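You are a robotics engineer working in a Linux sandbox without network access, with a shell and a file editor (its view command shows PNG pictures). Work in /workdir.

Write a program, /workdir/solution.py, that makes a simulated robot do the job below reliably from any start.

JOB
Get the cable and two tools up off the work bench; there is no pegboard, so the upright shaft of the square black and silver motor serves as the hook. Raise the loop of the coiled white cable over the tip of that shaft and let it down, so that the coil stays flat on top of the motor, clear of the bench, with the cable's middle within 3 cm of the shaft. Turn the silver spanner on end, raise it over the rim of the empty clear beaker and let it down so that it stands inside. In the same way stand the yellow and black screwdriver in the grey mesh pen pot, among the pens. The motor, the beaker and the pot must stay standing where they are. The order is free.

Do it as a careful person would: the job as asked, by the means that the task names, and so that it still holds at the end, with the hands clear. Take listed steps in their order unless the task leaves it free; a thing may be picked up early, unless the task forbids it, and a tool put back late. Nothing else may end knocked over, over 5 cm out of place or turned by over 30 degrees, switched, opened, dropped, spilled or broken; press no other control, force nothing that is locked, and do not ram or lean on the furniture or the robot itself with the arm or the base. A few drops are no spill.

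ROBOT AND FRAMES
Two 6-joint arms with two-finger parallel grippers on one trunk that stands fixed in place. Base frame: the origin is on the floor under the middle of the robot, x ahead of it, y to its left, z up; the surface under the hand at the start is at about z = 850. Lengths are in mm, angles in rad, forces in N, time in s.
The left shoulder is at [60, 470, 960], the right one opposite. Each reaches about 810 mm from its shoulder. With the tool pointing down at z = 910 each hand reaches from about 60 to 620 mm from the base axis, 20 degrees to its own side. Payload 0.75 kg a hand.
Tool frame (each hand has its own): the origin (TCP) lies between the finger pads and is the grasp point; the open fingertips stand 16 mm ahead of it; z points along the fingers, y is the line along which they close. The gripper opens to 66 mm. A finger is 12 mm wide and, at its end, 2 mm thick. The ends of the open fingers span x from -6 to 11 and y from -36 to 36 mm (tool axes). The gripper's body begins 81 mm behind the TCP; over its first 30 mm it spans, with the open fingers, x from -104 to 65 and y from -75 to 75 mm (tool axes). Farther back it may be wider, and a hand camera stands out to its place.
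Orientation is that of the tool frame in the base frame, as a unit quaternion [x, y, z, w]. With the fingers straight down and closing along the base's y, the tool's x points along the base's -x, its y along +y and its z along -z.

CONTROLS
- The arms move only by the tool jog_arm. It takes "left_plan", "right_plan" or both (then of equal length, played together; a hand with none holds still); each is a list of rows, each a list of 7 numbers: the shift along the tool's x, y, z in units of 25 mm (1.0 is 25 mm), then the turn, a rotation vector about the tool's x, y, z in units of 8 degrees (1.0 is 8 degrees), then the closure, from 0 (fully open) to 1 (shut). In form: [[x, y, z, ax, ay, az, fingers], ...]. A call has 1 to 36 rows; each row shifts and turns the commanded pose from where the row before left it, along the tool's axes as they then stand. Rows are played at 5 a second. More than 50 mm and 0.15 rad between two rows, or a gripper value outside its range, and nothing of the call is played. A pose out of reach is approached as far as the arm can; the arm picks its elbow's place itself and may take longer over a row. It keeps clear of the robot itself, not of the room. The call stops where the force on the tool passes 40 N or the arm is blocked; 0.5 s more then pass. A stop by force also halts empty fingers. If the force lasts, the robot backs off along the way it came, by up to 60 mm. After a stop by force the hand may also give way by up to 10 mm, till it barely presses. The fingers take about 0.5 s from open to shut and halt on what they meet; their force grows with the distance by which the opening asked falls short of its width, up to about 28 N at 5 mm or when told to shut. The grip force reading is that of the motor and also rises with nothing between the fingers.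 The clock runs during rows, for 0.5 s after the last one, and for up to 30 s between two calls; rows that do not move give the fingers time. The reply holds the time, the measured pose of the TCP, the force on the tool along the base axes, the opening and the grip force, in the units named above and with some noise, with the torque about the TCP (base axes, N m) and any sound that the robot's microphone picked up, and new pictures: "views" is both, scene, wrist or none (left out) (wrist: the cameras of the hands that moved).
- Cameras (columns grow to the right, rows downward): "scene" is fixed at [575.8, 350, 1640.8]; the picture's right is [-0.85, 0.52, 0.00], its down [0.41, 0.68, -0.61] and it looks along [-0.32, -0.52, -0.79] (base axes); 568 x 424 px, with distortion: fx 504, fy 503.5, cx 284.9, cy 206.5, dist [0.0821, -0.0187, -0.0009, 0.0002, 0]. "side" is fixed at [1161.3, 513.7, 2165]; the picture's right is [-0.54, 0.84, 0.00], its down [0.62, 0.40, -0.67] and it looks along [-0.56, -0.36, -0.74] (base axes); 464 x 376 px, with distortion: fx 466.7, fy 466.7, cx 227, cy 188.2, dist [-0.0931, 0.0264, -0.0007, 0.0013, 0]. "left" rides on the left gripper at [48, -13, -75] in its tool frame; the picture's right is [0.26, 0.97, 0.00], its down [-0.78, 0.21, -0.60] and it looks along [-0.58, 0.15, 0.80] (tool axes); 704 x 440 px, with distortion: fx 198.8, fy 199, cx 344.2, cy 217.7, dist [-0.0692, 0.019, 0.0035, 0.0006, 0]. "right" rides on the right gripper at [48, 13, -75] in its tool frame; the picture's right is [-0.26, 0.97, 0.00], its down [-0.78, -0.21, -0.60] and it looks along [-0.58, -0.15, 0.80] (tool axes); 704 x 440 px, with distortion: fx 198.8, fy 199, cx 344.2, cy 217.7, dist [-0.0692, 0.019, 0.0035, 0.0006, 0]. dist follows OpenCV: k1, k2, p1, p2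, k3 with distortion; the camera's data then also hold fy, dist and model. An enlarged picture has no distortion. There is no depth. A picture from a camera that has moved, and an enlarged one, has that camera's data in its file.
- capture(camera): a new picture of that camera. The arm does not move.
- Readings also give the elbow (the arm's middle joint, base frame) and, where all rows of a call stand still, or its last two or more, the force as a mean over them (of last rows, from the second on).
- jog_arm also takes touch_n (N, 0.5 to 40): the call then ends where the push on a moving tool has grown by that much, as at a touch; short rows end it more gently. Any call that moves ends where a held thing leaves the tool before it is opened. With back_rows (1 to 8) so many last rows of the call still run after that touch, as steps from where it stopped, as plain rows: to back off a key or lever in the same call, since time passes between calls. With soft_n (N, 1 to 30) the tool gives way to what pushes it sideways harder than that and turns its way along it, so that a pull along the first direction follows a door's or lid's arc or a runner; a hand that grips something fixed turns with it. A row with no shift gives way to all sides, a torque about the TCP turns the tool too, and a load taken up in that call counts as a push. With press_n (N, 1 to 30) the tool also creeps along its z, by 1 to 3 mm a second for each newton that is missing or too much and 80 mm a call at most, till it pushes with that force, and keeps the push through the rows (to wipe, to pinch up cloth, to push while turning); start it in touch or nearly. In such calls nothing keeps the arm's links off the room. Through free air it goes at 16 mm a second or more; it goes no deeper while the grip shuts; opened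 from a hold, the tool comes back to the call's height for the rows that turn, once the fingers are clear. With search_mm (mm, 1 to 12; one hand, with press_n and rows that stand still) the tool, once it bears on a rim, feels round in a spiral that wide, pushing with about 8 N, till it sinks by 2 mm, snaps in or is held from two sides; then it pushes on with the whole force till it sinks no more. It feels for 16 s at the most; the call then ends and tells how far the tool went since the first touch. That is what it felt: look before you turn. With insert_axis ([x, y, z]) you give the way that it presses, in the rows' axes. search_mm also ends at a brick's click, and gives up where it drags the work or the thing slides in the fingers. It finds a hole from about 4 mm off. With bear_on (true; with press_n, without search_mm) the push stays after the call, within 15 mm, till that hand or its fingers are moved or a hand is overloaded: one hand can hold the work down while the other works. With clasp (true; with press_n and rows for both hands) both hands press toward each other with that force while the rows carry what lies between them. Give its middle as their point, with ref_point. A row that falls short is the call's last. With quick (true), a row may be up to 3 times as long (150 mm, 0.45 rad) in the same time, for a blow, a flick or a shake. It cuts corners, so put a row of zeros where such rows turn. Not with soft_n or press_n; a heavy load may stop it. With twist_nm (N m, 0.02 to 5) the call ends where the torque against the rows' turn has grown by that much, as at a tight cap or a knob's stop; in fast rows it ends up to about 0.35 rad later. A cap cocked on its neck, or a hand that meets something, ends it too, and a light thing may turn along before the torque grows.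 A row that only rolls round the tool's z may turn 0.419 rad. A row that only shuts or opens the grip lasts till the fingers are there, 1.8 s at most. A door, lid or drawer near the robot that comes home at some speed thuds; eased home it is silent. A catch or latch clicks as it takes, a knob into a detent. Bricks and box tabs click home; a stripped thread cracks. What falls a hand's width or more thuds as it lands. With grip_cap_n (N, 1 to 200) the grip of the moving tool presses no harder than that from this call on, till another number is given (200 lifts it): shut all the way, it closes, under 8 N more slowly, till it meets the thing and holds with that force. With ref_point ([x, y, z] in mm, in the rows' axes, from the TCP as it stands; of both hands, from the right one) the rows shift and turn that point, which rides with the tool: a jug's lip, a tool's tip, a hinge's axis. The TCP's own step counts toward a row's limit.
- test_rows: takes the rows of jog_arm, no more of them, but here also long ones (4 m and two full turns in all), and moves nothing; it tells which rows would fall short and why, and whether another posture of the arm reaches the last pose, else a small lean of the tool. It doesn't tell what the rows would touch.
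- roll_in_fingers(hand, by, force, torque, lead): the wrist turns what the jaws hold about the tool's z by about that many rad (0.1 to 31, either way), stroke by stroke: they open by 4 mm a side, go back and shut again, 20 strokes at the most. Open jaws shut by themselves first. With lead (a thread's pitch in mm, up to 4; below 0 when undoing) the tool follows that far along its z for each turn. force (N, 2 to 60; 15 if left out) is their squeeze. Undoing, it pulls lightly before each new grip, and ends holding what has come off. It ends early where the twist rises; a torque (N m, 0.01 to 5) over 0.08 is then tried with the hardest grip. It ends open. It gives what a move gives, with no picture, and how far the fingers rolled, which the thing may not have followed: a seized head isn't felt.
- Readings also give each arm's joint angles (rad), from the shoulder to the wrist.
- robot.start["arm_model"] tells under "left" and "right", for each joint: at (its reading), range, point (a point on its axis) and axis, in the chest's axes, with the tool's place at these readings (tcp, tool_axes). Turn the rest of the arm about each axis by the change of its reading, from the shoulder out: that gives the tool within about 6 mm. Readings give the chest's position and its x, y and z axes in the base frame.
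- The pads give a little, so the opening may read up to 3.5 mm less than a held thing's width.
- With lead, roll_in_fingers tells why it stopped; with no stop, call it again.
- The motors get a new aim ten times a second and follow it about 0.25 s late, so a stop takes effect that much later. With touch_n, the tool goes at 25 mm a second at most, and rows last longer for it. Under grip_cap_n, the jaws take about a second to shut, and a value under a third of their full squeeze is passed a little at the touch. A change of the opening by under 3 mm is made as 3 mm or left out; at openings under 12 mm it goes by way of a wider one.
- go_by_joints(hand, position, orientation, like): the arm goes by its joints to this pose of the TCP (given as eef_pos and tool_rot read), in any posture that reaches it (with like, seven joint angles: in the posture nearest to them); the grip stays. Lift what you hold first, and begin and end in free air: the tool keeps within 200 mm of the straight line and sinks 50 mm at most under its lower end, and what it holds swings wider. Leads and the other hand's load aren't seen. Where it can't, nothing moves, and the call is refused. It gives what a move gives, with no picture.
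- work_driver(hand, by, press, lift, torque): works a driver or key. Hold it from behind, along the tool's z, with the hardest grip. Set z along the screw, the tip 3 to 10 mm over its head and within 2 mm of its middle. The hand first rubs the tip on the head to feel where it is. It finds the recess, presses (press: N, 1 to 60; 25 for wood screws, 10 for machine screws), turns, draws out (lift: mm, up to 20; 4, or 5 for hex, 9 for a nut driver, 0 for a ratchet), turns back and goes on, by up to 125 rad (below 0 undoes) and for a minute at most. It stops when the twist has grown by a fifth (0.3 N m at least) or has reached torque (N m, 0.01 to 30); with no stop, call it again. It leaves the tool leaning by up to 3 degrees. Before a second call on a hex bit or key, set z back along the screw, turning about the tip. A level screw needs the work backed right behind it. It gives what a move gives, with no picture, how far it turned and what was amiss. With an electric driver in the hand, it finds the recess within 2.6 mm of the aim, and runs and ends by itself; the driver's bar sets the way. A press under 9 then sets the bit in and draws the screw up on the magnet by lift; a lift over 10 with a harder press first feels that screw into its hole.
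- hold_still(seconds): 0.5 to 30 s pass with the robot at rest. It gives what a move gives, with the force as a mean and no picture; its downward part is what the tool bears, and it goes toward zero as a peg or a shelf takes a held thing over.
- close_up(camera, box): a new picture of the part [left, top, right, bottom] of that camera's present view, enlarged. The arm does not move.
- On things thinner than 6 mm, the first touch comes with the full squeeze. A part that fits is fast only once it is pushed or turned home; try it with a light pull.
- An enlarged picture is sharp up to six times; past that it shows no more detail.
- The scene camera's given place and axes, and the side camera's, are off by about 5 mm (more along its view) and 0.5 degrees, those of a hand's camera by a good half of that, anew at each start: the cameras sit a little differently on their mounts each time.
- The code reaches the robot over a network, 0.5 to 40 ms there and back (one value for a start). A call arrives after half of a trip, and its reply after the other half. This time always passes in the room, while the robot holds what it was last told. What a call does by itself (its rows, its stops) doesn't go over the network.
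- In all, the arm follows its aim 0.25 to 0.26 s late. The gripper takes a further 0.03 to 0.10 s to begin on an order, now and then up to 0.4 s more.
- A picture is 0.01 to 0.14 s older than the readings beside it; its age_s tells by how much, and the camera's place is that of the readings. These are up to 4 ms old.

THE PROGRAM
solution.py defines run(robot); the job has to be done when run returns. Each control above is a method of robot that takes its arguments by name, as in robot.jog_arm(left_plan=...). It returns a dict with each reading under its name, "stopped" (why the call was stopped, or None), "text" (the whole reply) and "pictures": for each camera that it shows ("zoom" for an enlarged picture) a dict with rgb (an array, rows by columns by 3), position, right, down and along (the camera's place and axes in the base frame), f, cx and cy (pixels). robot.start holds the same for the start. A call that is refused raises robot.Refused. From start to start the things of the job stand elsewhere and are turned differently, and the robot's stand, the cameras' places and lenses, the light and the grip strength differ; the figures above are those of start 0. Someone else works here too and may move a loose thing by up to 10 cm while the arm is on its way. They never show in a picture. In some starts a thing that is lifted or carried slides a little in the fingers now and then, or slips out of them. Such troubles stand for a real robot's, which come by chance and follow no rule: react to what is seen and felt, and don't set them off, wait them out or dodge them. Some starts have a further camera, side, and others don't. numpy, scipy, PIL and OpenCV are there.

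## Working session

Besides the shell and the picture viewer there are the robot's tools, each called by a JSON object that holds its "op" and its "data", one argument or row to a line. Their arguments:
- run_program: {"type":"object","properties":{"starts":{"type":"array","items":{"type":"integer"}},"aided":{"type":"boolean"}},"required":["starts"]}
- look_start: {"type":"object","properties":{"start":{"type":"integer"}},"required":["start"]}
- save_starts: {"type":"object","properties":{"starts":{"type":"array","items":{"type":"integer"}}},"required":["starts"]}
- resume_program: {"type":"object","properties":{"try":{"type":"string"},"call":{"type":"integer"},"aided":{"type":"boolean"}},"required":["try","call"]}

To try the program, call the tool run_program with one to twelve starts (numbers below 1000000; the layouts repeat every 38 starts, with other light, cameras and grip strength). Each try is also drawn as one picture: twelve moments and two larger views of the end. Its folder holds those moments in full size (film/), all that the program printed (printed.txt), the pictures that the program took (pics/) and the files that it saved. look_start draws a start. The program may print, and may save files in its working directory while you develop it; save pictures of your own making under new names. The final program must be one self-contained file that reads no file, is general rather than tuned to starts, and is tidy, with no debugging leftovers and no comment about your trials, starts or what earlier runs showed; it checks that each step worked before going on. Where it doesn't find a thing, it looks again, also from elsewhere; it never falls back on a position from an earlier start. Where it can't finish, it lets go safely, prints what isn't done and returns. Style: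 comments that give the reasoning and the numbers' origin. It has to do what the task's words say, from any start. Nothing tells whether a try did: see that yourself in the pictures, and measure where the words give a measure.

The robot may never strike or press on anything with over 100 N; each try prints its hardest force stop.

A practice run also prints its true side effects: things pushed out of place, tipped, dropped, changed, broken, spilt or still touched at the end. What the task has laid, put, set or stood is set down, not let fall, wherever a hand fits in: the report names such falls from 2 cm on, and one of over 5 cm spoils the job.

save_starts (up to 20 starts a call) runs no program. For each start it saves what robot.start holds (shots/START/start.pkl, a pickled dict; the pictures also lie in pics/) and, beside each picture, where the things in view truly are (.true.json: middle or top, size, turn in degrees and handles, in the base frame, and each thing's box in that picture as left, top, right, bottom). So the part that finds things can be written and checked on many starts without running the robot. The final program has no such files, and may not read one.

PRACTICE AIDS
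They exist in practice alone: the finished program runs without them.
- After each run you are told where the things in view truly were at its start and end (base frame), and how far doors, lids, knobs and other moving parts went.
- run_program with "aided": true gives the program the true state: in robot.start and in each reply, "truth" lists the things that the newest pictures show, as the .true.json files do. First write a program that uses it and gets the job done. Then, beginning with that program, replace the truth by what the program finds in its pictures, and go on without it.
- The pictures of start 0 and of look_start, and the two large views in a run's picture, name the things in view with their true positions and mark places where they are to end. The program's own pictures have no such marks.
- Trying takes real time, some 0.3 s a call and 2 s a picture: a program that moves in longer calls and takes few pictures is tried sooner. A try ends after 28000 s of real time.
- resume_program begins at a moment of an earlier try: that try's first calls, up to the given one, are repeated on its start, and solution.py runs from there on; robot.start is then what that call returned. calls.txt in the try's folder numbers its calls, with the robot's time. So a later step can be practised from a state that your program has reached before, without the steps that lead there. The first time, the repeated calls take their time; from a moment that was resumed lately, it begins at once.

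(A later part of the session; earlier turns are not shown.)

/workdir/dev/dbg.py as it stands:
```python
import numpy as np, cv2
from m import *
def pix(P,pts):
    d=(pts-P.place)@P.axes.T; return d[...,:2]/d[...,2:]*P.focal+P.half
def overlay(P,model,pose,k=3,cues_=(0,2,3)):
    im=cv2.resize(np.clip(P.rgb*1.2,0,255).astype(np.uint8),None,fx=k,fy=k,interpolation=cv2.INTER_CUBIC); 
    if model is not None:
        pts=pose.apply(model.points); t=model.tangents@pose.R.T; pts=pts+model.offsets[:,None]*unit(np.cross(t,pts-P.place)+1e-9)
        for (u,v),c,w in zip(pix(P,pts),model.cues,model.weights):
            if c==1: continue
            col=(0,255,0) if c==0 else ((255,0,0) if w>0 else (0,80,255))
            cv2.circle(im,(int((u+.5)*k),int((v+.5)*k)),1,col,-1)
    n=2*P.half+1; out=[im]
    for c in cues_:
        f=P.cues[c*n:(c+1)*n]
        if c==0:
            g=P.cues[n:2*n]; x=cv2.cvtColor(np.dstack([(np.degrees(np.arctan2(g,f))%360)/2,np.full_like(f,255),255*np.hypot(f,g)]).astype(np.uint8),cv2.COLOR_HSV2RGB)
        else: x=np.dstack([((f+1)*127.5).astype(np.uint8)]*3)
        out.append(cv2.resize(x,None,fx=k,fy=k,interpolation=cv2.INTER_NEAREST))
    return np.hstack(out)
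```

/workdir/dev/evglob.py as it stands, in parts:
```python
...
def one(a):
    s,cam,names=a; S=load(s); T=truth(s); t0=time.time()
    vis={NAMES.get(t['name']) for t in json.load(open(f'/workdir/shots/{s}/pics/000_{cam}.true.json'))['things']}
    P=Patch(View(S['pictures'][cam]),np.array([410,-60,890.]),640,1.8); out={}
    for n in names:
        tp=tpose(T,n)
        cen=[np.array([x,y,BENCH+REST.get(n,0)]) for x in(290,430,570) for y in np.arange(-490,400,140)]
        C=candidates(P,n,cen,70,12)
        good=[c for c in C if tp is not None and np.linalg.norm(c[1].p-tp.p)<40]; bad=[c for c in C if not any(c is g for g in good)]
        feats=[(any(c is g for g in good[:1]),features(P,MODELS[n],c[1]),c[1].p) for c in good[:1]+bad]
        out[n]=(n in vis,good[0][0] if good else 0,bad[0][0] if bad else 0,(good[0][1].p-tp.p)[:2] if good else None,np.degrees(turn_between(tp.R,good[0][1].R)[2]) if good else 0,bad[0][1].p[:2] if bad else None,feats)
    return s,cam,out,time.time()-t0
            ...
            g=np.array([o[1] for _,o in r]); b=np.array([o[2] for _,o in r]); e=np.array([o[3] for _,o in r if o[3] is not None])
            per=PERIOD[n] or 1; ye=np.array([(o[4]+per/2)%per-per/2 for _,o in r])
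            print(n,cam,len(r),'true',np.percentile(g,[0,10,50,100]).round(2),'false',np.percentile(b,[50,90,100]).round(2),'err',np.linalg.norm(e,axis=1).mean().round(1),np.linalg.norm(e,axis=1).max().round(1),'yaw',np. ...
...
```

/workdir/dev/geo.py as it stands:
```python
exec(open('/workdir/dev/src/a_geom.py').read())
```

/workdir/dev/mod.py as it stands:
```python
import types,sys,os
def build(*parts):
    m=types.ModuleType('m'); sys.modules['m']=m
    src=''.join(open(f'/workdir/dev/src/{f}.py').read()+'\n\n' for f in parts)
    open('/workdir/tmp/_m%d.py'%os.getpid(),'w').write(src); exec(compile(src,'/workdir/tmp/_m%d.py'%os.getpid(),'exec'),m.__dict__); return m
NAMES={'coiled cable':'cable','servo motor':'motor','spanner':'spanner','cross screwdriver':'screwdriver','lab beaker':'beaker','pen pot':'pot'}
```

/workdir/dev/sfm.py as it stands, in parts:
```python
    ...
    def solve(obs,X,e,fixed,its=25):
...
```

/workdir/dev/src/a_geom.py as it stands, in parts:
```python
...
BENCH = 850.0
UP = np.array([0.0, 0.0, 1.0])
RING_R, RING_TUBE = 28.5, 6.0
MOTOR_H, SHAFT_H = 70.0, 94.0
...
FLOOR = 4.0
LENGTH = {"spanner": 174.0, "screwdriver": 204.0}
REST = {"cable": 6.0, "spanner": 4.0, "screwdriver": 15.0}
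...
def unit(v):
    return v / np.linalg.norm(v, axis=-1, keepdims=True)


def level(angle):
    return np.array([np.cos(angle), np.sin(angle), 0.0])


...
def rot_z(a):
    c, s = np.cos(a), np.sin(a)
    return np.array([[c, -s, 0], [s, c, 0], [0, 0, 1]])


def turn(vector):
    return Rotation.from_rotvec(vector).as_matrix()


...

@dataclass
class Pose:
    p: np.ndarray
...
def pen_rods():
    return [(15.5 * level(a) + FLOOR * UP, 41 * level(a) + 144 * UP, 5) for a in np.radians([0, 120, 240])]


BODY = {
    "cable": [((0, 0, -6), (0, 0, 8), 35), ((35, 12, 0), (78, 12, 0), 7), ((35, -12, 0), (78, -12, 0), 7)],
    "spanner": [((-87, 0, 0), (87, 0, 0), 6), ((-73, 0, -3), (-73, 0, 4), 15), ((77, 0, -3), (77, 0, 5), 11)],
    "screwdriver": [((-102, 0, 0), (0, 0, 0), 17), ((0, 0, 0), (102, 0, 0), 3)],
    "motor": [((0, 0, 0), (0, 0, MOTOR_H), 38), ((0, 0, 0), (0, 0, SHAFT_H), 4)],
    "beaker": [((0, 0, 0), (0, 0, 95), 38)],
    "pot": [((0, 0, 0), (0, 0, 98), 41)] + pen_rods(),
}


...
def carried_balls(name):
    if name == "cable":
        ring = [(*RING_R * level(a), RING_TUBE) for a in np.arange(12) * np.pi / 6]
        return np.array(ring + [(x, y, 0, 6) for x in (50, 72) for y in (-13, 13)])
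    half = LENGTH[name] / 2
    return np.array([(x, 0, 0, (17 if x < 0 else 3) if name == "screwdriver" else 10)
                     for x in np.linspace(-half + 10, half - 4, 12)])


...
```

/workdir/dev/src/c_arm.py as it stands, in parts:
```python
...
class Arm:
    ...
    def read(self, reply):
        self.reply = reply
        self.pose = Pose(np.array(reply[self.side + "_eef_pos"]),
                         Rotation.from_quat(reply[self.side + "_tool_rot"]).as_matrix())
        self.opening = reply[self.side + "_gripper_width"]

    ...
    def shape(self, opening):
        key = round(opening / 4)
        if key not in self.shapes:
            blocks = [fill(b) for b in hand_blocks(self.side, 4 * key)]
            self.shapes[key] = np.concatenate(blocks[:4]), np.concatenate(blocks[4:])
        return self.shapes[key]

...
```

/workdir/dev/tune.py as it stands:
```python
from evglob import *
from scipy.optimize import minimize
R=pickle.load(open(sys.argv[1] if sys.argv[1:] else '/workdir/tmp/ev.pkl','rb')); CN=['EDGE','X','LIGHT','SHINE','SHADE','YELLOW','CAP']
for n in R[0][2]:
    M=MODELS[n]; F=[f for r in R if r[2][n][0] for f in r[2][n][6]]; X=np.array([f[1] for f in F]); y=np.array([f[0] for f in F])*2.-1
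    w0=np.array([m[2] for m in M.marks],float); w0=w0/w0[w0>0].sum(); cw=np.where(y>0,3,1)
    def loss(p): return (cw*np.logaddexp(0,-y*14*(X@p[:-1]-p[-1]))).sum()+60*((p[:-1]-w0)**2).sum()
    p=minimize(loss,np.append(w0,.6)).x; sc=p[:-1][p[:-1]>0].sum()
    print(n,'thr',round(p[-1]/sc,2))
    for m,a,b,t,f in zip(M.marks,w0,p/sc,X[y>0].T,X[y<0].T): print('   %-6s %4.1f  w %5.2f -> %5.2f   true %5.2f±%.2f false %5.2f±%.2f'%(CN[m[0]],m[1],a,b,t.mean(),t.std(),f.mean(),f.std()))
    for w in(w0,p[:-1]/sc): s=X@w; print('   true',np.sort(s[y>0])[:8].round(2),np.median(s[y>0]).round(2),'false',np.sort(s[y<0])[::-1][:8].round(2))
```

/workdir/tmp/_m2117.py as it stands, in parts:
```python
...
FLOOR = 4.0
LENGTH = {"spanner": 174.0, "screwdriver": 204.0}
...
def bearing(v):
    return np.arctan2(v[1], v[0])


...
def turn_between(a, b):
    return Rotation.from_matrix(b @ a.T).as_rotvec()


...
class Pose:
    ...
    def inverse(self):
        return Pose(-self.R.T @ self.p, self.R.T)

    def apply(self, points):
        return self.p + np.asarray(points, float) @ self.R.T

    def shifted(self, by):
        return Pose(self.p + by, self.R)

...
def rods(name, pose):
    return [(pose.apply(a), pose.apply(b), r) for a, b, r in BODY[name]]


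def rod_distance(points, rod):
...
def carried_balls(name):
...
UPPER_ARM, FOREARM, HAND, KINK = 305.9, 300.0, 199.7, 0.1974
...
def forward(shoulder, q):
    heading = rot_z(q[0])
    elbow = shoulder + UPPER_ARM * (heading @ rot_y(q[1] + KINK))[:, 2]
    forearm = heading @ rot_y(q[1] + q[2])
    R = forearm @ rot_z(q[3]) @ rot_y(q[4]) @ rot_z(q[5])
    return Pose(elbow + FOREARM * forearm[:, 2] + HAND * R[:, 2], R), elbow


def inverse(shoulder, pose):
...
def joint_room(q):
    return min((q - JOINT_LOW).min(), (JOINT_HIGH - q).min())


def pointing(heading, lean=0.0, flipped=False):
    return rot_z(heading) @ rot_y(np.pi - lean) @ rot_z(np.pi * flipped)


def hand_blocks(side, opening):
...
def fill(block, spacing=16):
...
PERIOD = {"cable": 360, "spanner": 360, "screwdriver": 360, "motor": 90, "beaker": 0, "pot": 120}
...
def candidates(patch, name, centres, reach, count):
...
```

View /workdir/tmp/a.png

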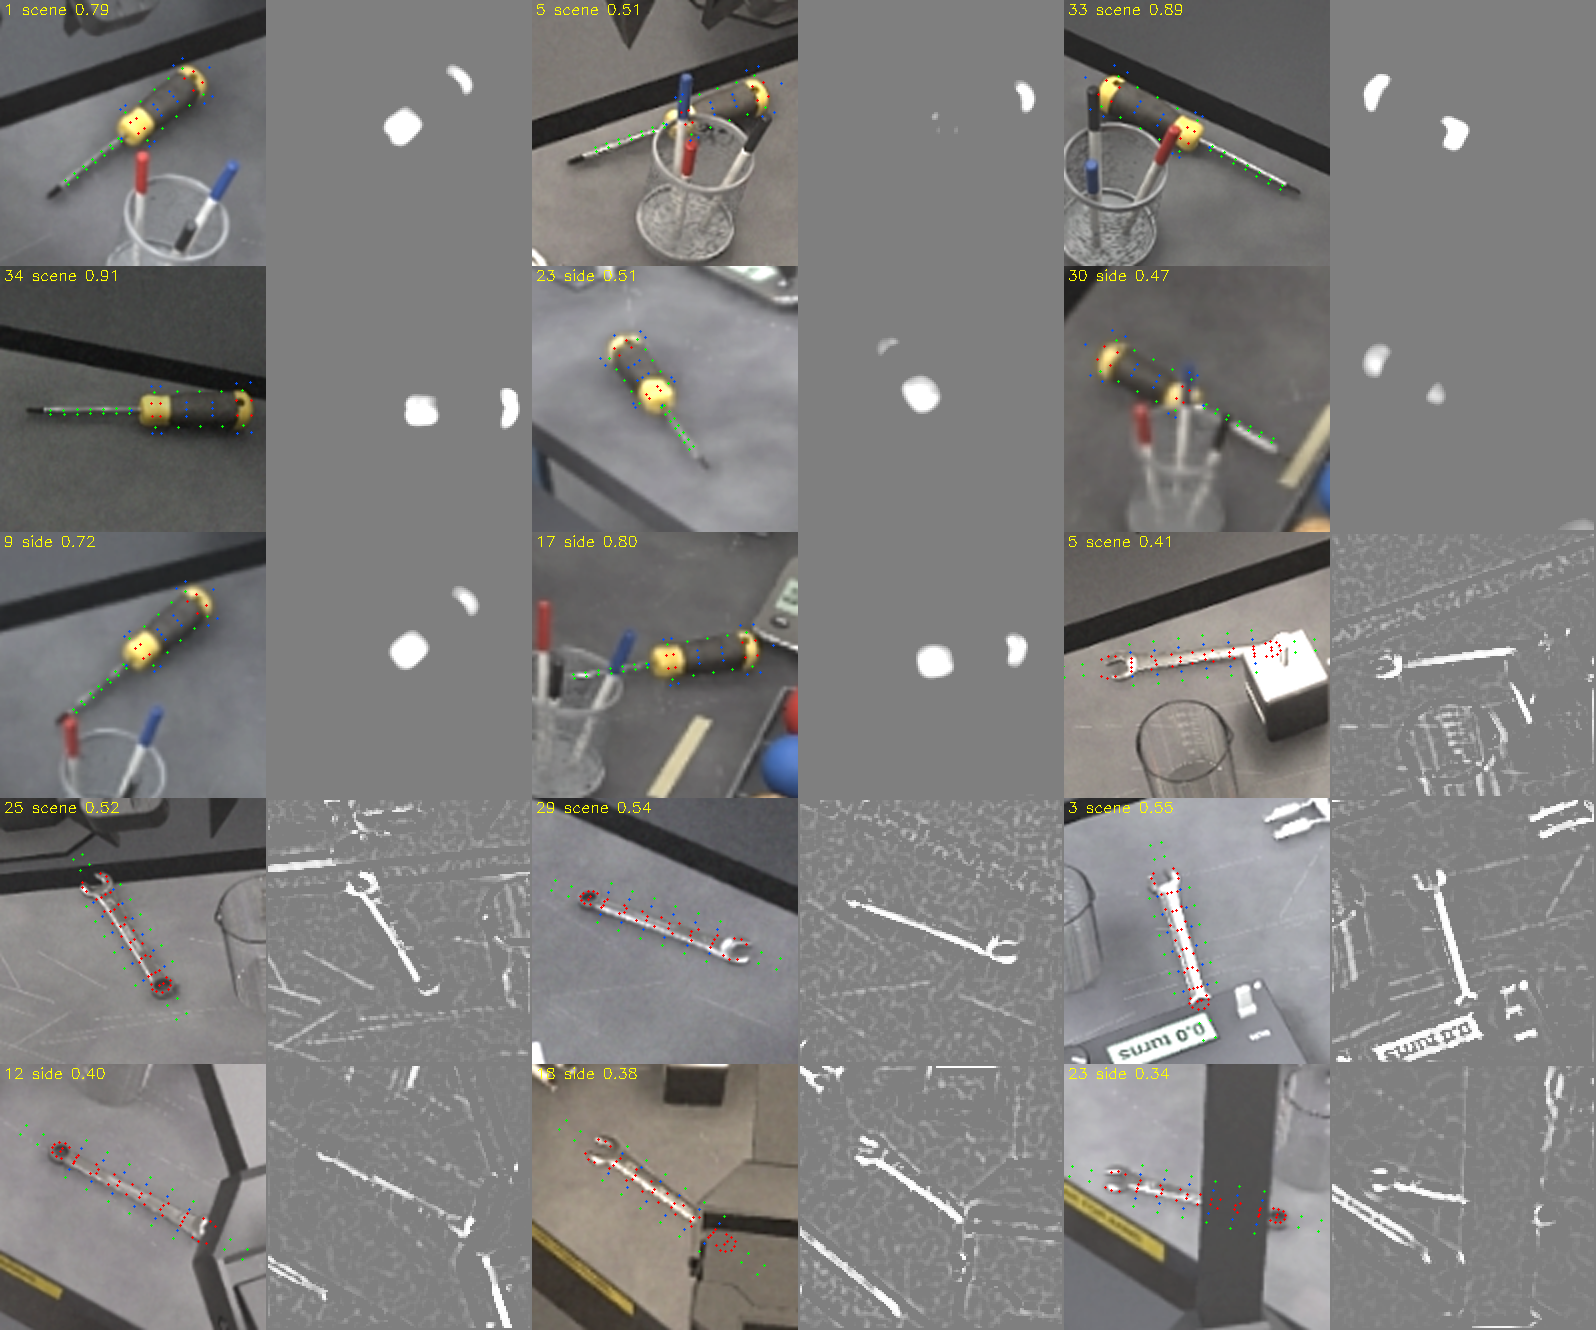

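```bash
cd /workdir/dev; cp -r src src_old1; python3 - <<'E'
s=open('src/a_geom.py').read()
s=s.replace("RING_R, RING_TUBE = 28.5, 6.0","RING_R, RING_TUBE, RING_TO_MIDDLE = 30.0, 5.5, 21.5")
s=s.replace('LENGTH = {"spanner": 174.0','LENGTH = {"spanner": 172.0')
s=s.replace('''    "cable": [((0, 0, -6), (0, 0, 8), 35), ((35, 12, 0), (78, 12, 0), 7), ((35, -12, 0), (78, -12, 0), 7)],''','''    "cable": [((0, 0, -6), (0, 0, 8), 35), ((35, 12, 0), (88, 12, 0), 7), ((35, -12, 0), (88, -12, 0), 7)],''')
s=s.replace('''[((-102, 0, 0), (0, 0, 0), 17), ((0, 0, 0), (102, 0, 0), 3)]''','''[((-102, 0, 0), (11, 0, 0), 17), ((11, 0, 0), (102, 0, 0), 3)]''')
s=s.replace('''    "pot": [((0, 0, 0), (0, 0, 98), 41)] + pen_rods(),
''','''    "pot": [((0, 0, 0), (0, 0, 98), 41)] + pen_rods(),
    "stood tool": [((0, 0, 95), (0, 0, 195), 70)],
''')
s=s.replace("for x in (50, 72) for y","for x in (58, 80) for y").replace("(17 if x < 0 else 3)","(17 if x < 11 else 3)")
s=s.replace('''@dataclass
class Pose:''','''def flat_distance(a, b):
    return np.linalg.norm((a - b)[:2])


@dataclass
class Pose:''')
open('src/a_geom.py','w').write(s)
E
cat > src/b_see.py <<'E'
EDGE, EDGE_ACROSS, LIGHT, SHINE, SHADE, YELLOW, CAP = range(7)


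class View:
    def __init__(self, picture, hidden=()):
        self.rgb = picture["rgb"]
        self.place = np.array(picture["position"], float)
        self.axes = np.array([picture[key] for key in ("right", "down", "along")], float)
        self.focal = np.array([picture["f"], picture.get("fy", picture["f"])])
        self.centre = np.array([picture["cx"], picture["cy"]])
        self.dist = picture.get("dist", np.zeros(5))
        self.size = np.array(self.rgb.shape[1::-1])
        self.clear = np.full(self.rgb.shape[:2], 255, np.uint8)
        for points in hidden:
            pixels = self.project(points)
            pixels = pixels[pixels[:, 0] > -1e4]
            if len(pixels) > 2:
                cv2.fillConvexPoly(self.clear, cv2.convexHull(pixels.astype(np.int32)), 0)

    def project(self, points):
        seen = (np.asarray(points, float) - self.place) @ self.axes.T
        x, y = np.moveaxis(seen[..., :2] / np.maximum(seen[..., 2:], 1e-3), -1, 0)
        k1, k2, p1, p2, k3 = self.dist
        r2 = x * x + y * y
        gain = 1 + r2 * (k1 + r2 * (k2 + r2 * k3))
        bent = np.stack([x * gain + 2 * p1 * x * y + p2 * (r2 + 2 * x * x),
                         y * gain + 2 * p2 * x * y + p1 * (r2 + 2 * y * y)], -1)
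        limit = 2.2 * ((np.maximum(self.centre, self.size - self.centre) / self.focal) ** 2).sum()
        return np.where((r2 < limit)[..., None], self.centre + self.focal * bent, -1e5)

    def share(self, points):
        pixels = self.project(points).astype(np.float32)[None]
        return (cv2.remap(self.clear, pixels, None, cv2.INTER_NEAREST) > 0).mean()


def blur(image, sigma):
    return cv2.GaussianBlur(image, (0, 0), sigma)


def cues(rgb, clear, grain):
    log = np.log(rgb + 12)
    usual = (log[clear] if clear.any() else log[0])[::7]
    log = log - np.median(usual - usual.mean(1, keepdims=True), 0)
    bright = blur(log.mean(2), 0.7)
    gx, gy = (cv2.Sobel(bright, cv2.CV_32F, *order, scale=1 / 8) for order in ((1, 0), (0, 1)))
    xx, yy, xy = (blur(product, 0.9) for product in (gx * gx, gy * gy, gx * gy))
    energy = xx + yy + 0.02 ** 2
    light = np.tanh((bright - np.median(usual.mean(1))) / 0.5)
    disc = cv2.getStructuringElement(cv2.MORPH_ELLIPSE, (2 * round(4 / grain) + 1,) * 2)
    shine, shade = (np.tanh(cv2.morphologyEx(bright, hat, disc) / 0.1) for hat in (cv2.MORPH_TOPHAT, cv2.MORPH_BLACKHAT))
    r, g, b = np.moveaxis(blur(log, 1.0), -1, 0)
    yellow = np.clip((g - b - np.abs(r - g - 0.1) - 0.1) / 0.25, 0, 1)
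    cap = np.clip((np.maximum(r - np.maximum(g, b), b - r) - 0.15) / 0.25, 0, 1)
    return (xx - yy) / energy, 2 * xy / energy, light, shine, shade, yellow, cap


class Patch:
    def __init__(self, view, centre, radius):
        self.view = view
        along = unit(centre - view.place)
        right = unit(np.cross(view.axes[1], along))
        self.axes = np.array([right, np.cross(along, right), along])
        distance = np.linalg.norm(centre - view.place)
        grain = np.clip(distance / view.focal[0], 1.0, 1.8)
        self.focal, self.half = distance / grain, int(radius / grain)
        steps = np.arange(-self.half, self.half + 1) / self.focal
        rays = along + steps[None, :, None] * right + steps[:, None, None] * self.axes[1]
        pixels = view.project(view.place + rays).astype(np.float32)
        shrink = view.focal[0] / self.focal
        source = blur(view.rgb, 0.4 * shrink) if shrink > 1.3 else view.rgb
        self.rgb = cv2.remap(source, pixels, None, cv2.INTER_LINEAR, borderMode=cv2.BORDER_REPLICATE).astype(np.float32)
        clear = cv2.erode(cv2.remap(view.clear, pixels, None, cv2.INTER_NEAREST), np.ones((5, 5), np.uint8)) > 0
        clear[[0, -1]] = clear[:, [0, -1]] = False
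        self.cues = np.concatenate([cue * clear for cue in cues(self.rgb, clear, grain)]).astype(np.float32)

    def score(self, model, R, places):
        points, tangents = model.points @ R.T, model.tangents @ R.T
        rays = points + places.mean(0) - self.view.place
        across = unit(np.cross(tangents, rays) + 1e-9)
        points = points + model.offsets[:, None] * across + model.lifts[:, None] * np.cross(tangents, across)
        points, rays, tangents = points @ self.axes.T, rays @ self.axes.T, tangents @ self.axes.T
        run = tangents[:, :2] * rays[:, 2:] - rays[:, :2] * tangents[:, 2:]
        double = 2 * np.arctan2(run[:, 1], run[:, 0])
        weights = model.weights * np.select([model.cues == EDGE, model.cues == EDGE_ACROSS],
                                            [-np.cos(double), -np.sin(double)], 1)
        origins, points = ((places - self.view.place) @ self.axes.T).astype(np.float32), points.astype(np.float32)
        scale = np.float32(self.focal) / np.maximum(origins[:, 2:] + points[:, 2], 1)
        u = (origins[:, :1] + points[:, 0]) * scale + self.half
        v = np.clip((origins[:, 1:2] + points[:, 1]) * scale + self.half, 0, 2 * self.half)
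        v += (model.cues * (2 * self.half + 1)).astype(np.float32)
        return cv2.remap(self.cues, u, v, cv2.INTER_LINEAR) @ weights.astype(np.float32)


def segment(a, b, count, thick=0):
    points = np.linspace(a, b, count)
    return [(point, unit(points[-1] - points[0]), thick) for point in points]


def axis(low, high, count, thick=0, y=0):
    return segment((low, y, 0), (high, y, 0), count, thick)


def circle(centre, radius, count, span=(0, 360)):
    angles = np.radians(span[0] + (np.arange(count) + 0.5) / count * (span[1] - span[0]))
    return [(centre + radius * level(a), level(a + np.pi / 2), 0) for a in angles]


def square(half, z, count):
    corners = [half * 2 ** 0.5 * level(a) + z * UP for a in np.radians([45, 135, 225, 315, 45])]
    return [spot for a, b in zip(corners, corners[1:]) for spot in segment(a + (b - a) / 6, b + (a - b) / 6, count)]


def pens(low, high, count):
    return [spot for a, b, _ in pen_rods() for spot in segment(a + low * (b - a), a + high * (b - a), count)]


class Model:
    def __init__(self, period, *parts):
        rows, self.marks = [], []
        for spots, *marks in parts:
            for cue, offset, weight in marks:
                self.marks.append((cue, offset, weight))
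                sides = {-offset, offset}
                channels = (EDGE, EDGE_ACROSS) if cue == EDGE else (cue,)
                rows += [(*point, *tangent, side, max(thick ** 2 - side ** 2, 0) ** 0.5, channel,
                          weight / len(spots) / len(sides), len(self.marks) - 1)
                         for (point, tangent, thick), side, channel in itertools.product(spots, sides, channels)]
        table = np.array(rows)
        self.points, self.tangents = table[:, :3], table[:, 3:6]
        self.offsets, self.lifts, self.cues = table[:, 6], table[:, 7], table[:, 8].astype(int)
        counted = (self.cues != EDGE_ACROSS) & (table[:, 9] > 0)
        self.weights = table[:, 9] / table[counted, 9].sum()
        self.part = table[:, 10].astype(int)
        self.outline = self.points[counted]
        self.reach = np.hypot(*self.outline[:, :2].T).max()
        self.period = np.radians(period)


MODELS = {
    "cable": Model(
        360,
        (circle((0, 0, 0), RING_R, 14, (-70, 250)), (EDGE, RING_TUBE, 3), (LIGHT, 0, 4), (LIGHT, 10, -4)),
        (axis(57, 71, 2, y=12.5) + axis(57, 71, 2, y=-12.5), (EDGE, 6, 1.2), (LIGHT, 0, 1.8), (LIGHT, 12, -1))),
    "spanner": Model(
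        360,
        (segment((-52, 7.5, 0), (60, 5.2, 0), 7) + segment((-52, -7.5, 0), (60, -5.2, 0), 7), (EDGE, 0, 2)),
        (axis(-52, 60, 6), (LIGHT, 2, 1.5), (SHINE, 3, 1), (LIGHT, 11, -0.7), (EDGE, 19, -0.5), (YELLOW, 0, -2)),
        (axis(-115, -97, 2) + axis(97, 115, 2), (EDGE, 5, -0.7)),
        (circle((75.5, 0, 1), 8.5, 8, (-140, 140)), (EDGE, 0, 2), (SHINE, 0, 0.3)),
        (circle((75.5, 0, 1), 2, 2), (SHINE, 0, -0.4), (SHADE, 0, 1)),
        (circle((-72, 0, 0), 12.5, 3, (50, 145)) + circle((-72, 0, 0), 12.5, 3, (-145, -50)),
         (EDGE, 0, 0.7), (SHINE, 0, 1.2), (LIGHT, 0, 0.3))),
    "screwdriver": Model(
        360,
        (axis(-96, -88, 2, 13), (YELLOW, 6, 2), (YELLOW, 23, -2)),
        (axis(-55, -25, 2, 16), (YELLOW, 0, -2), (LIGHT, 6, -0.3)),
        (axis(-6, 6, 2, 13), (YELLOW, 7, 3), (YELLOW, 21, -2)),
        (axis(-114, 24, 2), (YELLOW, 0, -2)),
        (axis(-85, 0, 5), (EDGE, 16, 1)),
        (axis(24, 96, 7), (EDGE, 2, 2), (SHINE, 0, 0.7))),
    "motor": Model(
        90,
        (square(27, MOTOR_H - 1, 3), (EDGE, 0, 4)),
        (square(21, MOTOR_H, 2), (LIGHT, 0, 3)),
        (square(34, MOTOR_H - 4, 2), (LIGHT, 0, -2)),
        (square(27, 3, 2), (EDGE, 0, 1.5)),
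        (square(24, 35, 2), (LIGHT, 0, -1)),
        (segment((0, 0, MOTOR_H + 5), (0, 0, SHAFT_H - 4), 2), (EDGE, 3.5, 1.3), (SHADE, 3, 0.7))),
    "beaker": Model(
        0,
        (circle((0, 0, 95), 34, 24), (EDGE, 0, 2.5), (SHADE, 0, 5), (SHADE, 4, -2.5), (SHINE, 0, -1)),
        (circle((0, 0, 2), 32, 12), (EDGE, 0, 1.2)),
        (segment((0, 0, 15), (0, 0, 80), 5), (EDGE, 32.5, 1.7), (SHADE, 32.5, 0.5))),
    "pot": Model(
        120,
        (circle((0, 0, 97), 39, 20), (EDGE, 0, 3), (SHINE, 0, 4), (SHINE, 4.5, -1.5)),
        (circle((0, 0, 3), 39, 12), (EDGE, 0, 2.5)),
        (pens(0.8, 0.95, 2), (CAP, 0, 3), (CAP, 10, -2), (EDGE, 4, 1.5), (LIGHT, 0, -1.5)),
        (pens(0.25, 0.65, 3), (EDGE, 3, 1.5), (LIGHT, 0, 1))),
}


def grid(spans, steps):
    axes = [np.arange(-int(span / step), int(span / step) + 1) * step for span, step in zip(spans, steps)]
    return np.stack(np.meshgrid(*axes, indexing="ij"), -1).reshape(-1, len(axes))


def fit(patch, name, pose, shift, twist, step=3.0, doubt=0.02):
    model = MODELS[name]
    spans = np.array([*shift, *twist], float)
    steps = step * np.array([1, 1, 1, *[1 / model.reach] * 3])
    best, window = np.zeros(6), spans
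    for _ in range(3):
        moves, turns = best[:3] + grid(window[:3], steps[:3]), best[3:] + grid(window[3:], steps[3:])
        scores = np.array([patch.score(model, turn(t) @ pose.R, pose.p + moves) for t in turns])
        away = ((moves / (spans[:3] + 1e-9)) ** 2).sum(1) + ((turns / (spans[3:] + 1e-9)) ** 2).sum(1)[:, None]
        k, n = np.unravel_index(np.argmax(scores - doubt * away), scores.shape)
        best = np.concatenate([moves[n], turns[k]])
        window, steps = 1.01 * steps * (spans > 0), steps / 2
    return float(scores[k, n]), Pose(pose.p + best[:3], turn(best[3:]) @ pose.R)


def search(patch, name, centre, spans, count=8):
    model, found = MODELS[name], []
    step = 6.0 / model.reach
    yaws = np.linspace(0, model.period, int(model.period / step) + 1, endpoint=False)
    tiles = np.ceil(np.array(spans) / 72).astype(int)
    half = np.array(spans) / tiles
    for i, j in np.ndindex(*tiles):
        places = centre + (*((2 * np.array([i, j]) + 1 - tiles) * half), 0) + grid((*(half + 2), 0), (4, 4, 1))
        if patch.view.share(places[::37]) == 0:
            continue
        scores = np.array([patch.score(model, rot_z(yaw), places) for yaw in yaws])
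        best, turned = scores.max(0), scores.argmax(0)
        for _ in range(3):
            n = best.argmax()
            found.append((best[n], Pose(places[n], rot_z(yaws[turned[n]]))))
            best[np.linalg.norm(places - places[n], axis=1) < 12] = -1
    found.sort(key=lambda item: -item[0])
    twist = (0, 0, step if model.period else 0)
    return sorted((fit(patch, name, pose, (4, 4, 0), twist, 2.0, 0) for _, pose in found[:count]), key=lambda item: -item[0])


def meet(sights, blur_mm, guess, spread):
    weight = np.diag(1 / np.array(spread, float) ** 2)
    pull = np.zeros(3)
    for camera, point in sights:
        ray = unit(point - camera)
        across = (np.eye(3) - np.outer(ray, ray)) / blur_mm ** 2
        weight, pull = weight + across, pull + across @ (point - guess)
    return guess + np.linalg.solve(weight, pull)
E
python3 - <<'E'
e=open('/workdir/dev/evglob.py').read()
e=e.replace(",640,1.8)",",640)").replace("""        cen=[np.array([x,y,BENCH+REST.get(n,0)]) for x in(290,430,570) for y in np.arange(-490,400,140)]
        C=candidates(P,n,cen,70,12)""","        C=search(P,n,np.array([420,-70,BENCH+REST.get(n,0)]),(216,504),12)").replace("per=PERIOD[n] or 1","per=np.degrees(MODELS[n].period) or 1")
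open('/workdir/dev/evglob.py','w').write(e)
d=open('/workdir/dev/dbg.py').read()
d=d.replace("P.place","P.view.place").replace("pts=pts+model.offsets[:,None]*unit(np.cross(t,pts-P.view.place)+1e-9)","ac=unit(np.cross(t,pts-P.view.place)+1e-9); pts=pts+model.offsets[:,None]*ac+model.lifts[:,None]*np.cross(t,ac)")
open('/workdir/dev/dbg.py','w').write(d)
E
(python3 evglob.py spanner,screwdriver,beaker,motor,pot,cable scene,side "range(40)"; python3 tune.py) > ../tmp/ev.txt 2>&1 &
sleep 1; echo started
```

```text
started
```

```bash
cd /workdir/dev; cat > src/c_arm.py <<'E'
class Setback(Exception):
    pass


OPEN = 66.0


class Arm:
    def __init__(self, robot, side):
        self.robot, self.side = robot, side
        sign = 1 if side == "left" else -1
        start = robot.start
        self.shoulder = np.array(start["chest position"]) + start["arm_model"][side]["point"][1]
        self.parked = Pose(np.array([190.0, 300 * sign, BENCH + 280]), pointing(-0.9 * sign))
        self.closure = 0.0
        self.shapes = {}
        self.read(start)
        self.aim = self.pose

    def read(self, reply):
        self.pose = Pose(np.array(reply[self.side + "_eef_pos"]),
                         Rotation.from_quat(reply[self.side + "_tool_rot"]).as_matrix())
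        self.opening = reply[self.side + "_gripper_width"]

    def joints(self, pose):
        return inverse(self.shoulder, pose)

    def slack(self, pose):
        return joint_room(self.joints(pose))

    def shape(self, opening):
        key = round(opening / 4)
        if key not in self.shapes:
            blocks = [fill(b) for b in hand_blocks(self.side, 4 * key)]
            self.shapes[key] = np.concatenate(blocks[:4]), np.concatenate(blocks[4:])
        return self.shapes[key]

    def play(self, poses, closures=None, **options):
        rows, last = [], self.aim
        for pose, closure in zip(poses, closures or [self.closure] * len(poses)):
            step = last.inverse() @ pose
            rows.append([*(step.p / 25).tolist(), *(np.degrees(turn_between(np.eye(3), step.R)) / 8).tolist(), closure])
            last = pose
        self.closure = rows[-1][6]
        for first in range(0, len(rows), 36):
            reply = self.robot.jog_arm(**{self.side + "_plan": rows[first:first + 36]}, views="none", **options)
            self.read(reply)
            if reply["stopped"]:
                self.aim = self.pose
                raise Setback(f"the {self.side} arm was {reply['stopped']}")
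        self.aim = Pose(self.pose.p, last.R)

    def glide(self, poses, speed):
        sag = self.aim.R @ self.pose.R.T
        poses = [self.aim] + [Pose(pose.p, sag @ pose.R) for pose in poses]
        cost = np.cumsum([0] + [max(np.linalg.norm(b.p - a.p), 240 * np.linalg.norm(turn_between(a.R, b.R))) + 1e-6
                                for a, b in zip(poses, poses[1:])])
        count = int(1.5 * cost[-1] / speed) + 1
        t = np.arange(1, count + 1) / count
        places = np.interp((3 * t ** 2 - 2 * t ** 3) * cost[-1], cost, np.arange(len(poses)))
        first = np.minimum(places.astype(int), len(poses) - 2)
        self.play([poses[i].toward(poses[i + 1], s - i) for i, s in zip(first, places)])

    def move(self, pose, speed=18.0):
        self.glide([pose], speed)
        self.settle(pose)

    def settle(self, pose):
        for _ in range(3):
            if flat_distance(pose.p, self.pose.p) < 2.5 and abs(pose.p[2] - self.pose.p[2]) < 8:
                break
            self.glide([pose], 18.0)

    def set_fingers(self, opening):
        self.play([self.aim] * 3, [1 - opening / OPEN] * 3)

    def press(self, rows, then_shut=False):
        closures = [self.closure] * rows + [1.0] * (5 * then_shut)
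        self.play([self.aim] * len(closures), closures, press_n=2, insert_axis=(-UP @ self.aim.R).tolist())

    def lower(self, pose):
        for _ in range(8):
            height = self.pose.p[2]
            self.press(int(np.clip((height - pose.p[2]) / 3.2 + 3, 5, 12)))
            if height - self.pose.p[2] < 6 or self.pose.p[2] < pose.p[2] - 20:
                break
            if self.pose.p[2] > pose.p[2] + 15:
                self.settle(pose.shifted((self.pose.p - pose.p) * UP))
        return self.pose.p[2] - pose.p[2]
E
cat > src/d_plan.py <<'E'
CLUTTER_TOP = BENCH + 80
ABOVE_ALL = BENCH + 160
SAFE_GAP = 8.0
GOOD_GAP = 30.0
GRIP_OPENING = {"cable": 34.0, "spanner": 42.0, "screwdriver": 62.0}
HELD_WIDTH = {"cable": (6, 16), "spanner": (8, 21), "screwdriver": (22, 38)}
LET_GO = {"cable": 20.0, "spanner": 40.0, "screwdriver": 56.0}


class Room:
    def __init__(self, things, stood, arms, arm, without=()):
        self.arm = arm
        self.rods = [rod for name, pose in things.items() if name not in without for rod in rods(name, pose)]
        self.rods += [rod for name in stood for rod in rods("stood tool", things[name])]
        self.rods.append((np.zeros(3), 2000 * UP, 40))
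        for other in arms:
            self.rods.append((other.shoulder - 130 * UP, other.shoulder + 40 * UP, 85))
            if other is not arm:
                tool = other.pose
                wrist = tool.apply((0, 0, -HAND))
                elbow = forward(other.shoulder, other.joints(tool))[1]
                self.rods += [(tool.apply((0, 0, 16)), tool.apply((0, 0, -81)), 70),
                              (tool.apply((-15, 0, -75)), tool.apply((-15, 0, -135)), 110),
                              (tool.p, wrist, 50), (wrist, elbow, 50), (elbow, other.shoulder, 50)]
        self.bounds = [(np.minimum(a, b) - r, np.maximum(a, b) + r) for a, b, r in self.rods]
        corners = [pose.p[:2] for pose in things.values()] + [a.shoulder[:2] for a in arms]
        self.sides = ConvexHull(corners + [(-100, 0)]).equations

    def over_clutter(self, points):
        inside = 45 - (points[:, :2] @ self.sides[:, :2].T + self.sides[:, 2]).max(1)
        return np.maximum(np.maximum(inside, points[:, 2] - CLUTTER_TOP), SAFE_GAP).min()

    def limbs(self, tool, opening):
        fingers, body = (tool.apply(points) for points in self.arm.shape(opening))
        elbow = forward(self.arm.shoulder, self.arm.joints(tool))[1]
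        return fingers, body, np.linspace(tool.apply((0, 0, -HAND)), elbow, 8)

    def ball_gap(self, points, radii):
        low, high = points.min(0) - 35 - GOOD_GAP, points.max(0) + 35 + GOOD_GAP
        near = [rod for rod, (a, b) in zip(self.rods, self.bounds) if (a < high).all() and (b > low).all()]
        return min([GOOD_GAP] + [(rod_distance(points, rod) - radii).min() for rod in near])

    def gap(self, tool, opening, load=None):
        fingers, body, forearm = self.limbs(tool, opening)
        gaps = [body[:, 2].min() - BENCH, self.over_clutter(body),
                self.ball_gap(np.concatenate([fingers, body]), 0), self.ball_gap(forearm, 35)]
        if load is not None:
            gaps.append(self.ball_gap(tool.apply(load[:, :3]), load[:, 3]))
        return min(gaps)

    def way(self, goal, opening, load=None):
        arm = self.arm
        hanging = np.array([(0, 0, 16)] + ([] if load is None else list(load[:, :3])))

        def margins(poses):
            return (min(self.gap(pose, opening, load) for pose in poses),
                    min([ABOVE_ALL] + [pose.apply(hanging)[:, 2].min() for pose in poses]))

        q0, q1 = arm.joints(arm.pose), arm.joints(goal)
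        t = np.linspace(0, 1, int(np.abs(q1 - q0).max() / 0.07) + 8)[1:-1]
        end_gap, end_height = margins([arm.pose, goal])
        options = []
        for arch in (0, 0.1, 0.2, 0.35, 0.5, 0.7):
            path = q0 + np.outer(t, q1 - q0)
            path[:, 1] -= arch * np.sin(np.pi * t) ** 0.6
            poses = [forward(arm.shoulder, q)[0] for q in path]
            gap, height = margins(poses)
            if gap > end_gap - 3 and height > end_height - 3:
                return poses + [goal]
            if gap > min(SAFE_GAP, end_gap - 3):
                options.append((gap + (height - end_height) / 3, poses))
        if not options:
            raise Setback("there is no free way for the arm")
        return max(options, key=lambda option: option[0])[1] + [goal]

    def clear_share(self, tool, camera, points):
        fingers, body, forearm = self.limbs(tool, 20)
        solid = np.concatenate([fingers, body, forearm]) - camera
        radii = np.repeat([5, 12, 40], [len(fingers), len(body), len(forearm)])[:, None]
        along = solid @ unit(points - camera).T
        aside = (solid ** 2).sum(1)[:, None] - along ** 2
        hidden = ((aside < radii ** 2) & (along < np.linalg.norm(points - camera, axis=1))).any(0)
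        return 1 - hidden.mean()


def raised(arm, pose, most):
    for lift in np.arange(most, 0, -10.0):
        if arm.slack(pose.shifted(lift * UP)) > 0.06:
            return pose.shifted(lift * UP)
    return pose


def lookout(arm, R, spot):
    for height, inward in itertools.product((ABOVE_ALL, ABOVE_ALL - 30, ABOVE_ALL - 60), range(0, 81, 20)):
        back = (height - spot[2]) / -R[2, 2] + 16
        pose = Pose(spot - back * R[:, 2] + inward * unit((arm.shoulder - spot) * (1, 1, 0)), R)
        if arm.slack(pose) > 0.06:
            return pose
    raise Setback("the hand cannot get a view of it")


def shortfall(gap):
    return np.inf if gap < SAFE_GAP - 4 else ((GOOD_GAP - gap) / 10) ** 2


def strain(arm, poses):
    slack = min(arm.slack(pose) for pose in poses)
    return np.inf if slack < 0.08 else 30 * max(0.4 - slack, 0) ** 2


def grasps(name):
    half = GRIP_OPENING[name] / 2 + 2
    tips = np.array([(x, y, 16) for x in (-5, 7) for y in (-half, half)])

    def grasp(spot, heading, lean, flipped, roll=0.0):
        R = turn(roll * level(heading)) @ pointing(heading, lean, flipped)
        depth = (REST[name] + (tips @ R[2]).min() - R[2, 0]) / R[2, 2]
        return Pose(spot - R @ (1, 0, depth), R)

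    if name == "cable":
        angles, leans = np.radians(np.arange(60, 301, 20)), np.radians([0, 12, 24, 32, 38])
        for angle, side, lean in itertools.product(angles, (1, -1), leans):
            cost = 2 * lean + 0.8 * (abs(angle - np.pi) - 0.9) ** 2
            yield cost, grasp(RING_R * level(angle), angle + side * np.pi / 2, lean, False)
        return
    if name == "spanner":
        spots, rolls = (-40, 40), (0,)
    else:
        spots, rolls = (-60, -70), np.radians([0, 10, -10, 18, -18])
    for spot, roll, lean, flipped in itertools.product(spots, rolls, np.radians([-20, -10, 0, 10, 20, 30]), (True, False)):
        cost = 4 * abs(lean) + 7 * abs(roll) + 0.7 * (not flipped) + 0.5 * (spot != spots[0])
        yield cost, grasp(np.array([spot, 0, 0]), np.pi * (spot > 0), lean, flipped, roll)


TILT = {"spanner": np.radians(12), "screwdriver": np.radians(8)}
FOOT_BACK = {"spanner": 9.0, "screwdriver": 2.0}
HOVER = {"cable": 48.0, "spanner": 130.0, "screwdriver": 158.0}


@dataclass
class Placing:
    cost: float
    down: Pose
    above: Pose
    away: Pose


def tool_ends(name, held):
    end = 1 if name == "screwdriver" or held.R[:, 0] @ held.p > 0 else -1
    return np.outer((end, -end), (LENGTH[name] / 2, 0, 0))


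def placings(name, held, target):
    if name == "cable":
        for yaw in np.radians(np.arange(0, 360, 15)):
            flat = rot_z(yaw) @ (np.eye(3) if held.R[2, 2] < 0 else np.diag([1.0, -1, -1]))
            off_finger = unit((flat @ held.R.T @ held.p) * (1, 1, 0))
            ring = Pose(target.p + (MOTOR_H + REST[name]) * UP - 8 * level(yaw) - 2 * off_finger, flat)
            down = ring @ held.inverse()
            yield Placing(0, down, down.shifted(HOVER[name] * UP), down.shifted(40 * UP))
        return
    tip, top = held.apply(tool_ends(name, held))
    along = unit(tip - top)
    across = unit(np.cross((0, 0, 1), along))
    in_hand = np.stack([along, across, np.cross(along, across)])
    askews = np.radians([0, 30, -30] if name == "screwdriver" else [0])
    for heading, askew in itertools.product(np.radians(np.arange(0, 360, 15)), askews):
        toward = heading + askew
        cost = abs(askew)
        if name == "screwdriver":
            cost += (1 + np.cos(3 * (toward - bearing(target.R[:, 0])))) ** 2
        way = -np.cos(TILT[name]) * UP - np.sin(TILT[name]) * level(toward)
        side = unit(np.cross(level(heading), way))
        R = np.stack([way, side, np.cross(way, side)], 1) @ in_hand
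        down = Pose(target.p + FLOOR * UP - FOOT_BACK[name] * level(toward) - R @ tip, R)
        yield Placing(cost, down, down.shifted(HOVER[name] * UP), down.shifted(-40 * R[:, 2] + 10 * UP))


def load_balls(name, held):
    balls = carried_balls(name)
    return np.column_stack([held.apply(balls[:, :3]), balls[:, 3]])


def best_placing(room, cameras, name, held, target, start, habit=0.15, limit=np.inf):
    arm, options = room.arm, []
    q0 = arm.joints(start)
    for placing in placings(name, held, target):
        q = arm.joints(placing.above)
        if joint_room(q) > 0.08:
            placing.cost += strain(arm, [placing.above, placing.down, placing.away]) + habit * np.abs(q - q0)[3:].sum()
            options.append(placing)
    load = load_balls(name, held)
    mouth = target.apply([(*32 * level(a)[:2], 85) for a in np.arange(8) * np.pi / 4])
    best = None
    for placing in sorted(options, key=lambda option: option.cost):
        if placing.cost >= limit:
            break
        if name == "cable":
            plugs = placing.down.apply(load[-4:, :3])
            gap = min(room.gap(placing.above, LET_GO[name]) + 12, room.ball_gap(plugs, 6) + 12, room.over_clutter(plugs) + 8)
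        else:
            gap = min(room.gap(placing.down, LET_GO[name]), room.gap(placing.away, LET_GO[name]) + 8)
        placing.cost += shortfall(min(gap, GOOD_GAP))
        if placing.cost >= limit:
            continue
        shares = [min(room.clear_share(placing.above, camera, points) for points in (placing.above.apply(load[:, :3]), mouth))
                  for camera in cameras]
        placing.cost += 8 * (1 - max(shares)) ** 2 + 2 * (1 - min(shares)) ** 2
        if placing.cost < limit:
            best, limit = placing, placing.cost
    return best


def best_grasp(rooms, cameras, name, thing, target, habit=0.0):
    options = []
    for room in rooms:
        for cost, grip in grasps(name):
            tool = thing @ grip
            cost += strain(room.arm, [tool, tool.shifted(60 * UP)])
            options.append((cost + habit * np.linalg.norm(turn_between(room.arm.pose.R, tool.R)), room, grip))
    best, limit = None, np.inf
    for cost, room, grip in sorted(options, key=lambda option: option[0]):
        if cost >= limit:
            break
        tool = thing @ grip
        cost += shortfall(room.gap(tool, GRIP_OPENING[name]))
        placing = cost < limit and best_placing(room, cameras, name, grip.inverse(), target, tool, limit=limit - cost)
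        if placing:
            best, limit = (room.arm, grip), cost + placing.cost
    if best is None:
        raise Setback("no hand can take it from where it lies")
    return best
E
cat ../tmp/ev.txt
```

```text
(no output)
```

```bash
cd /workdir/dev; cat ../tmp/ev.txt
```

```text
(no output)
```

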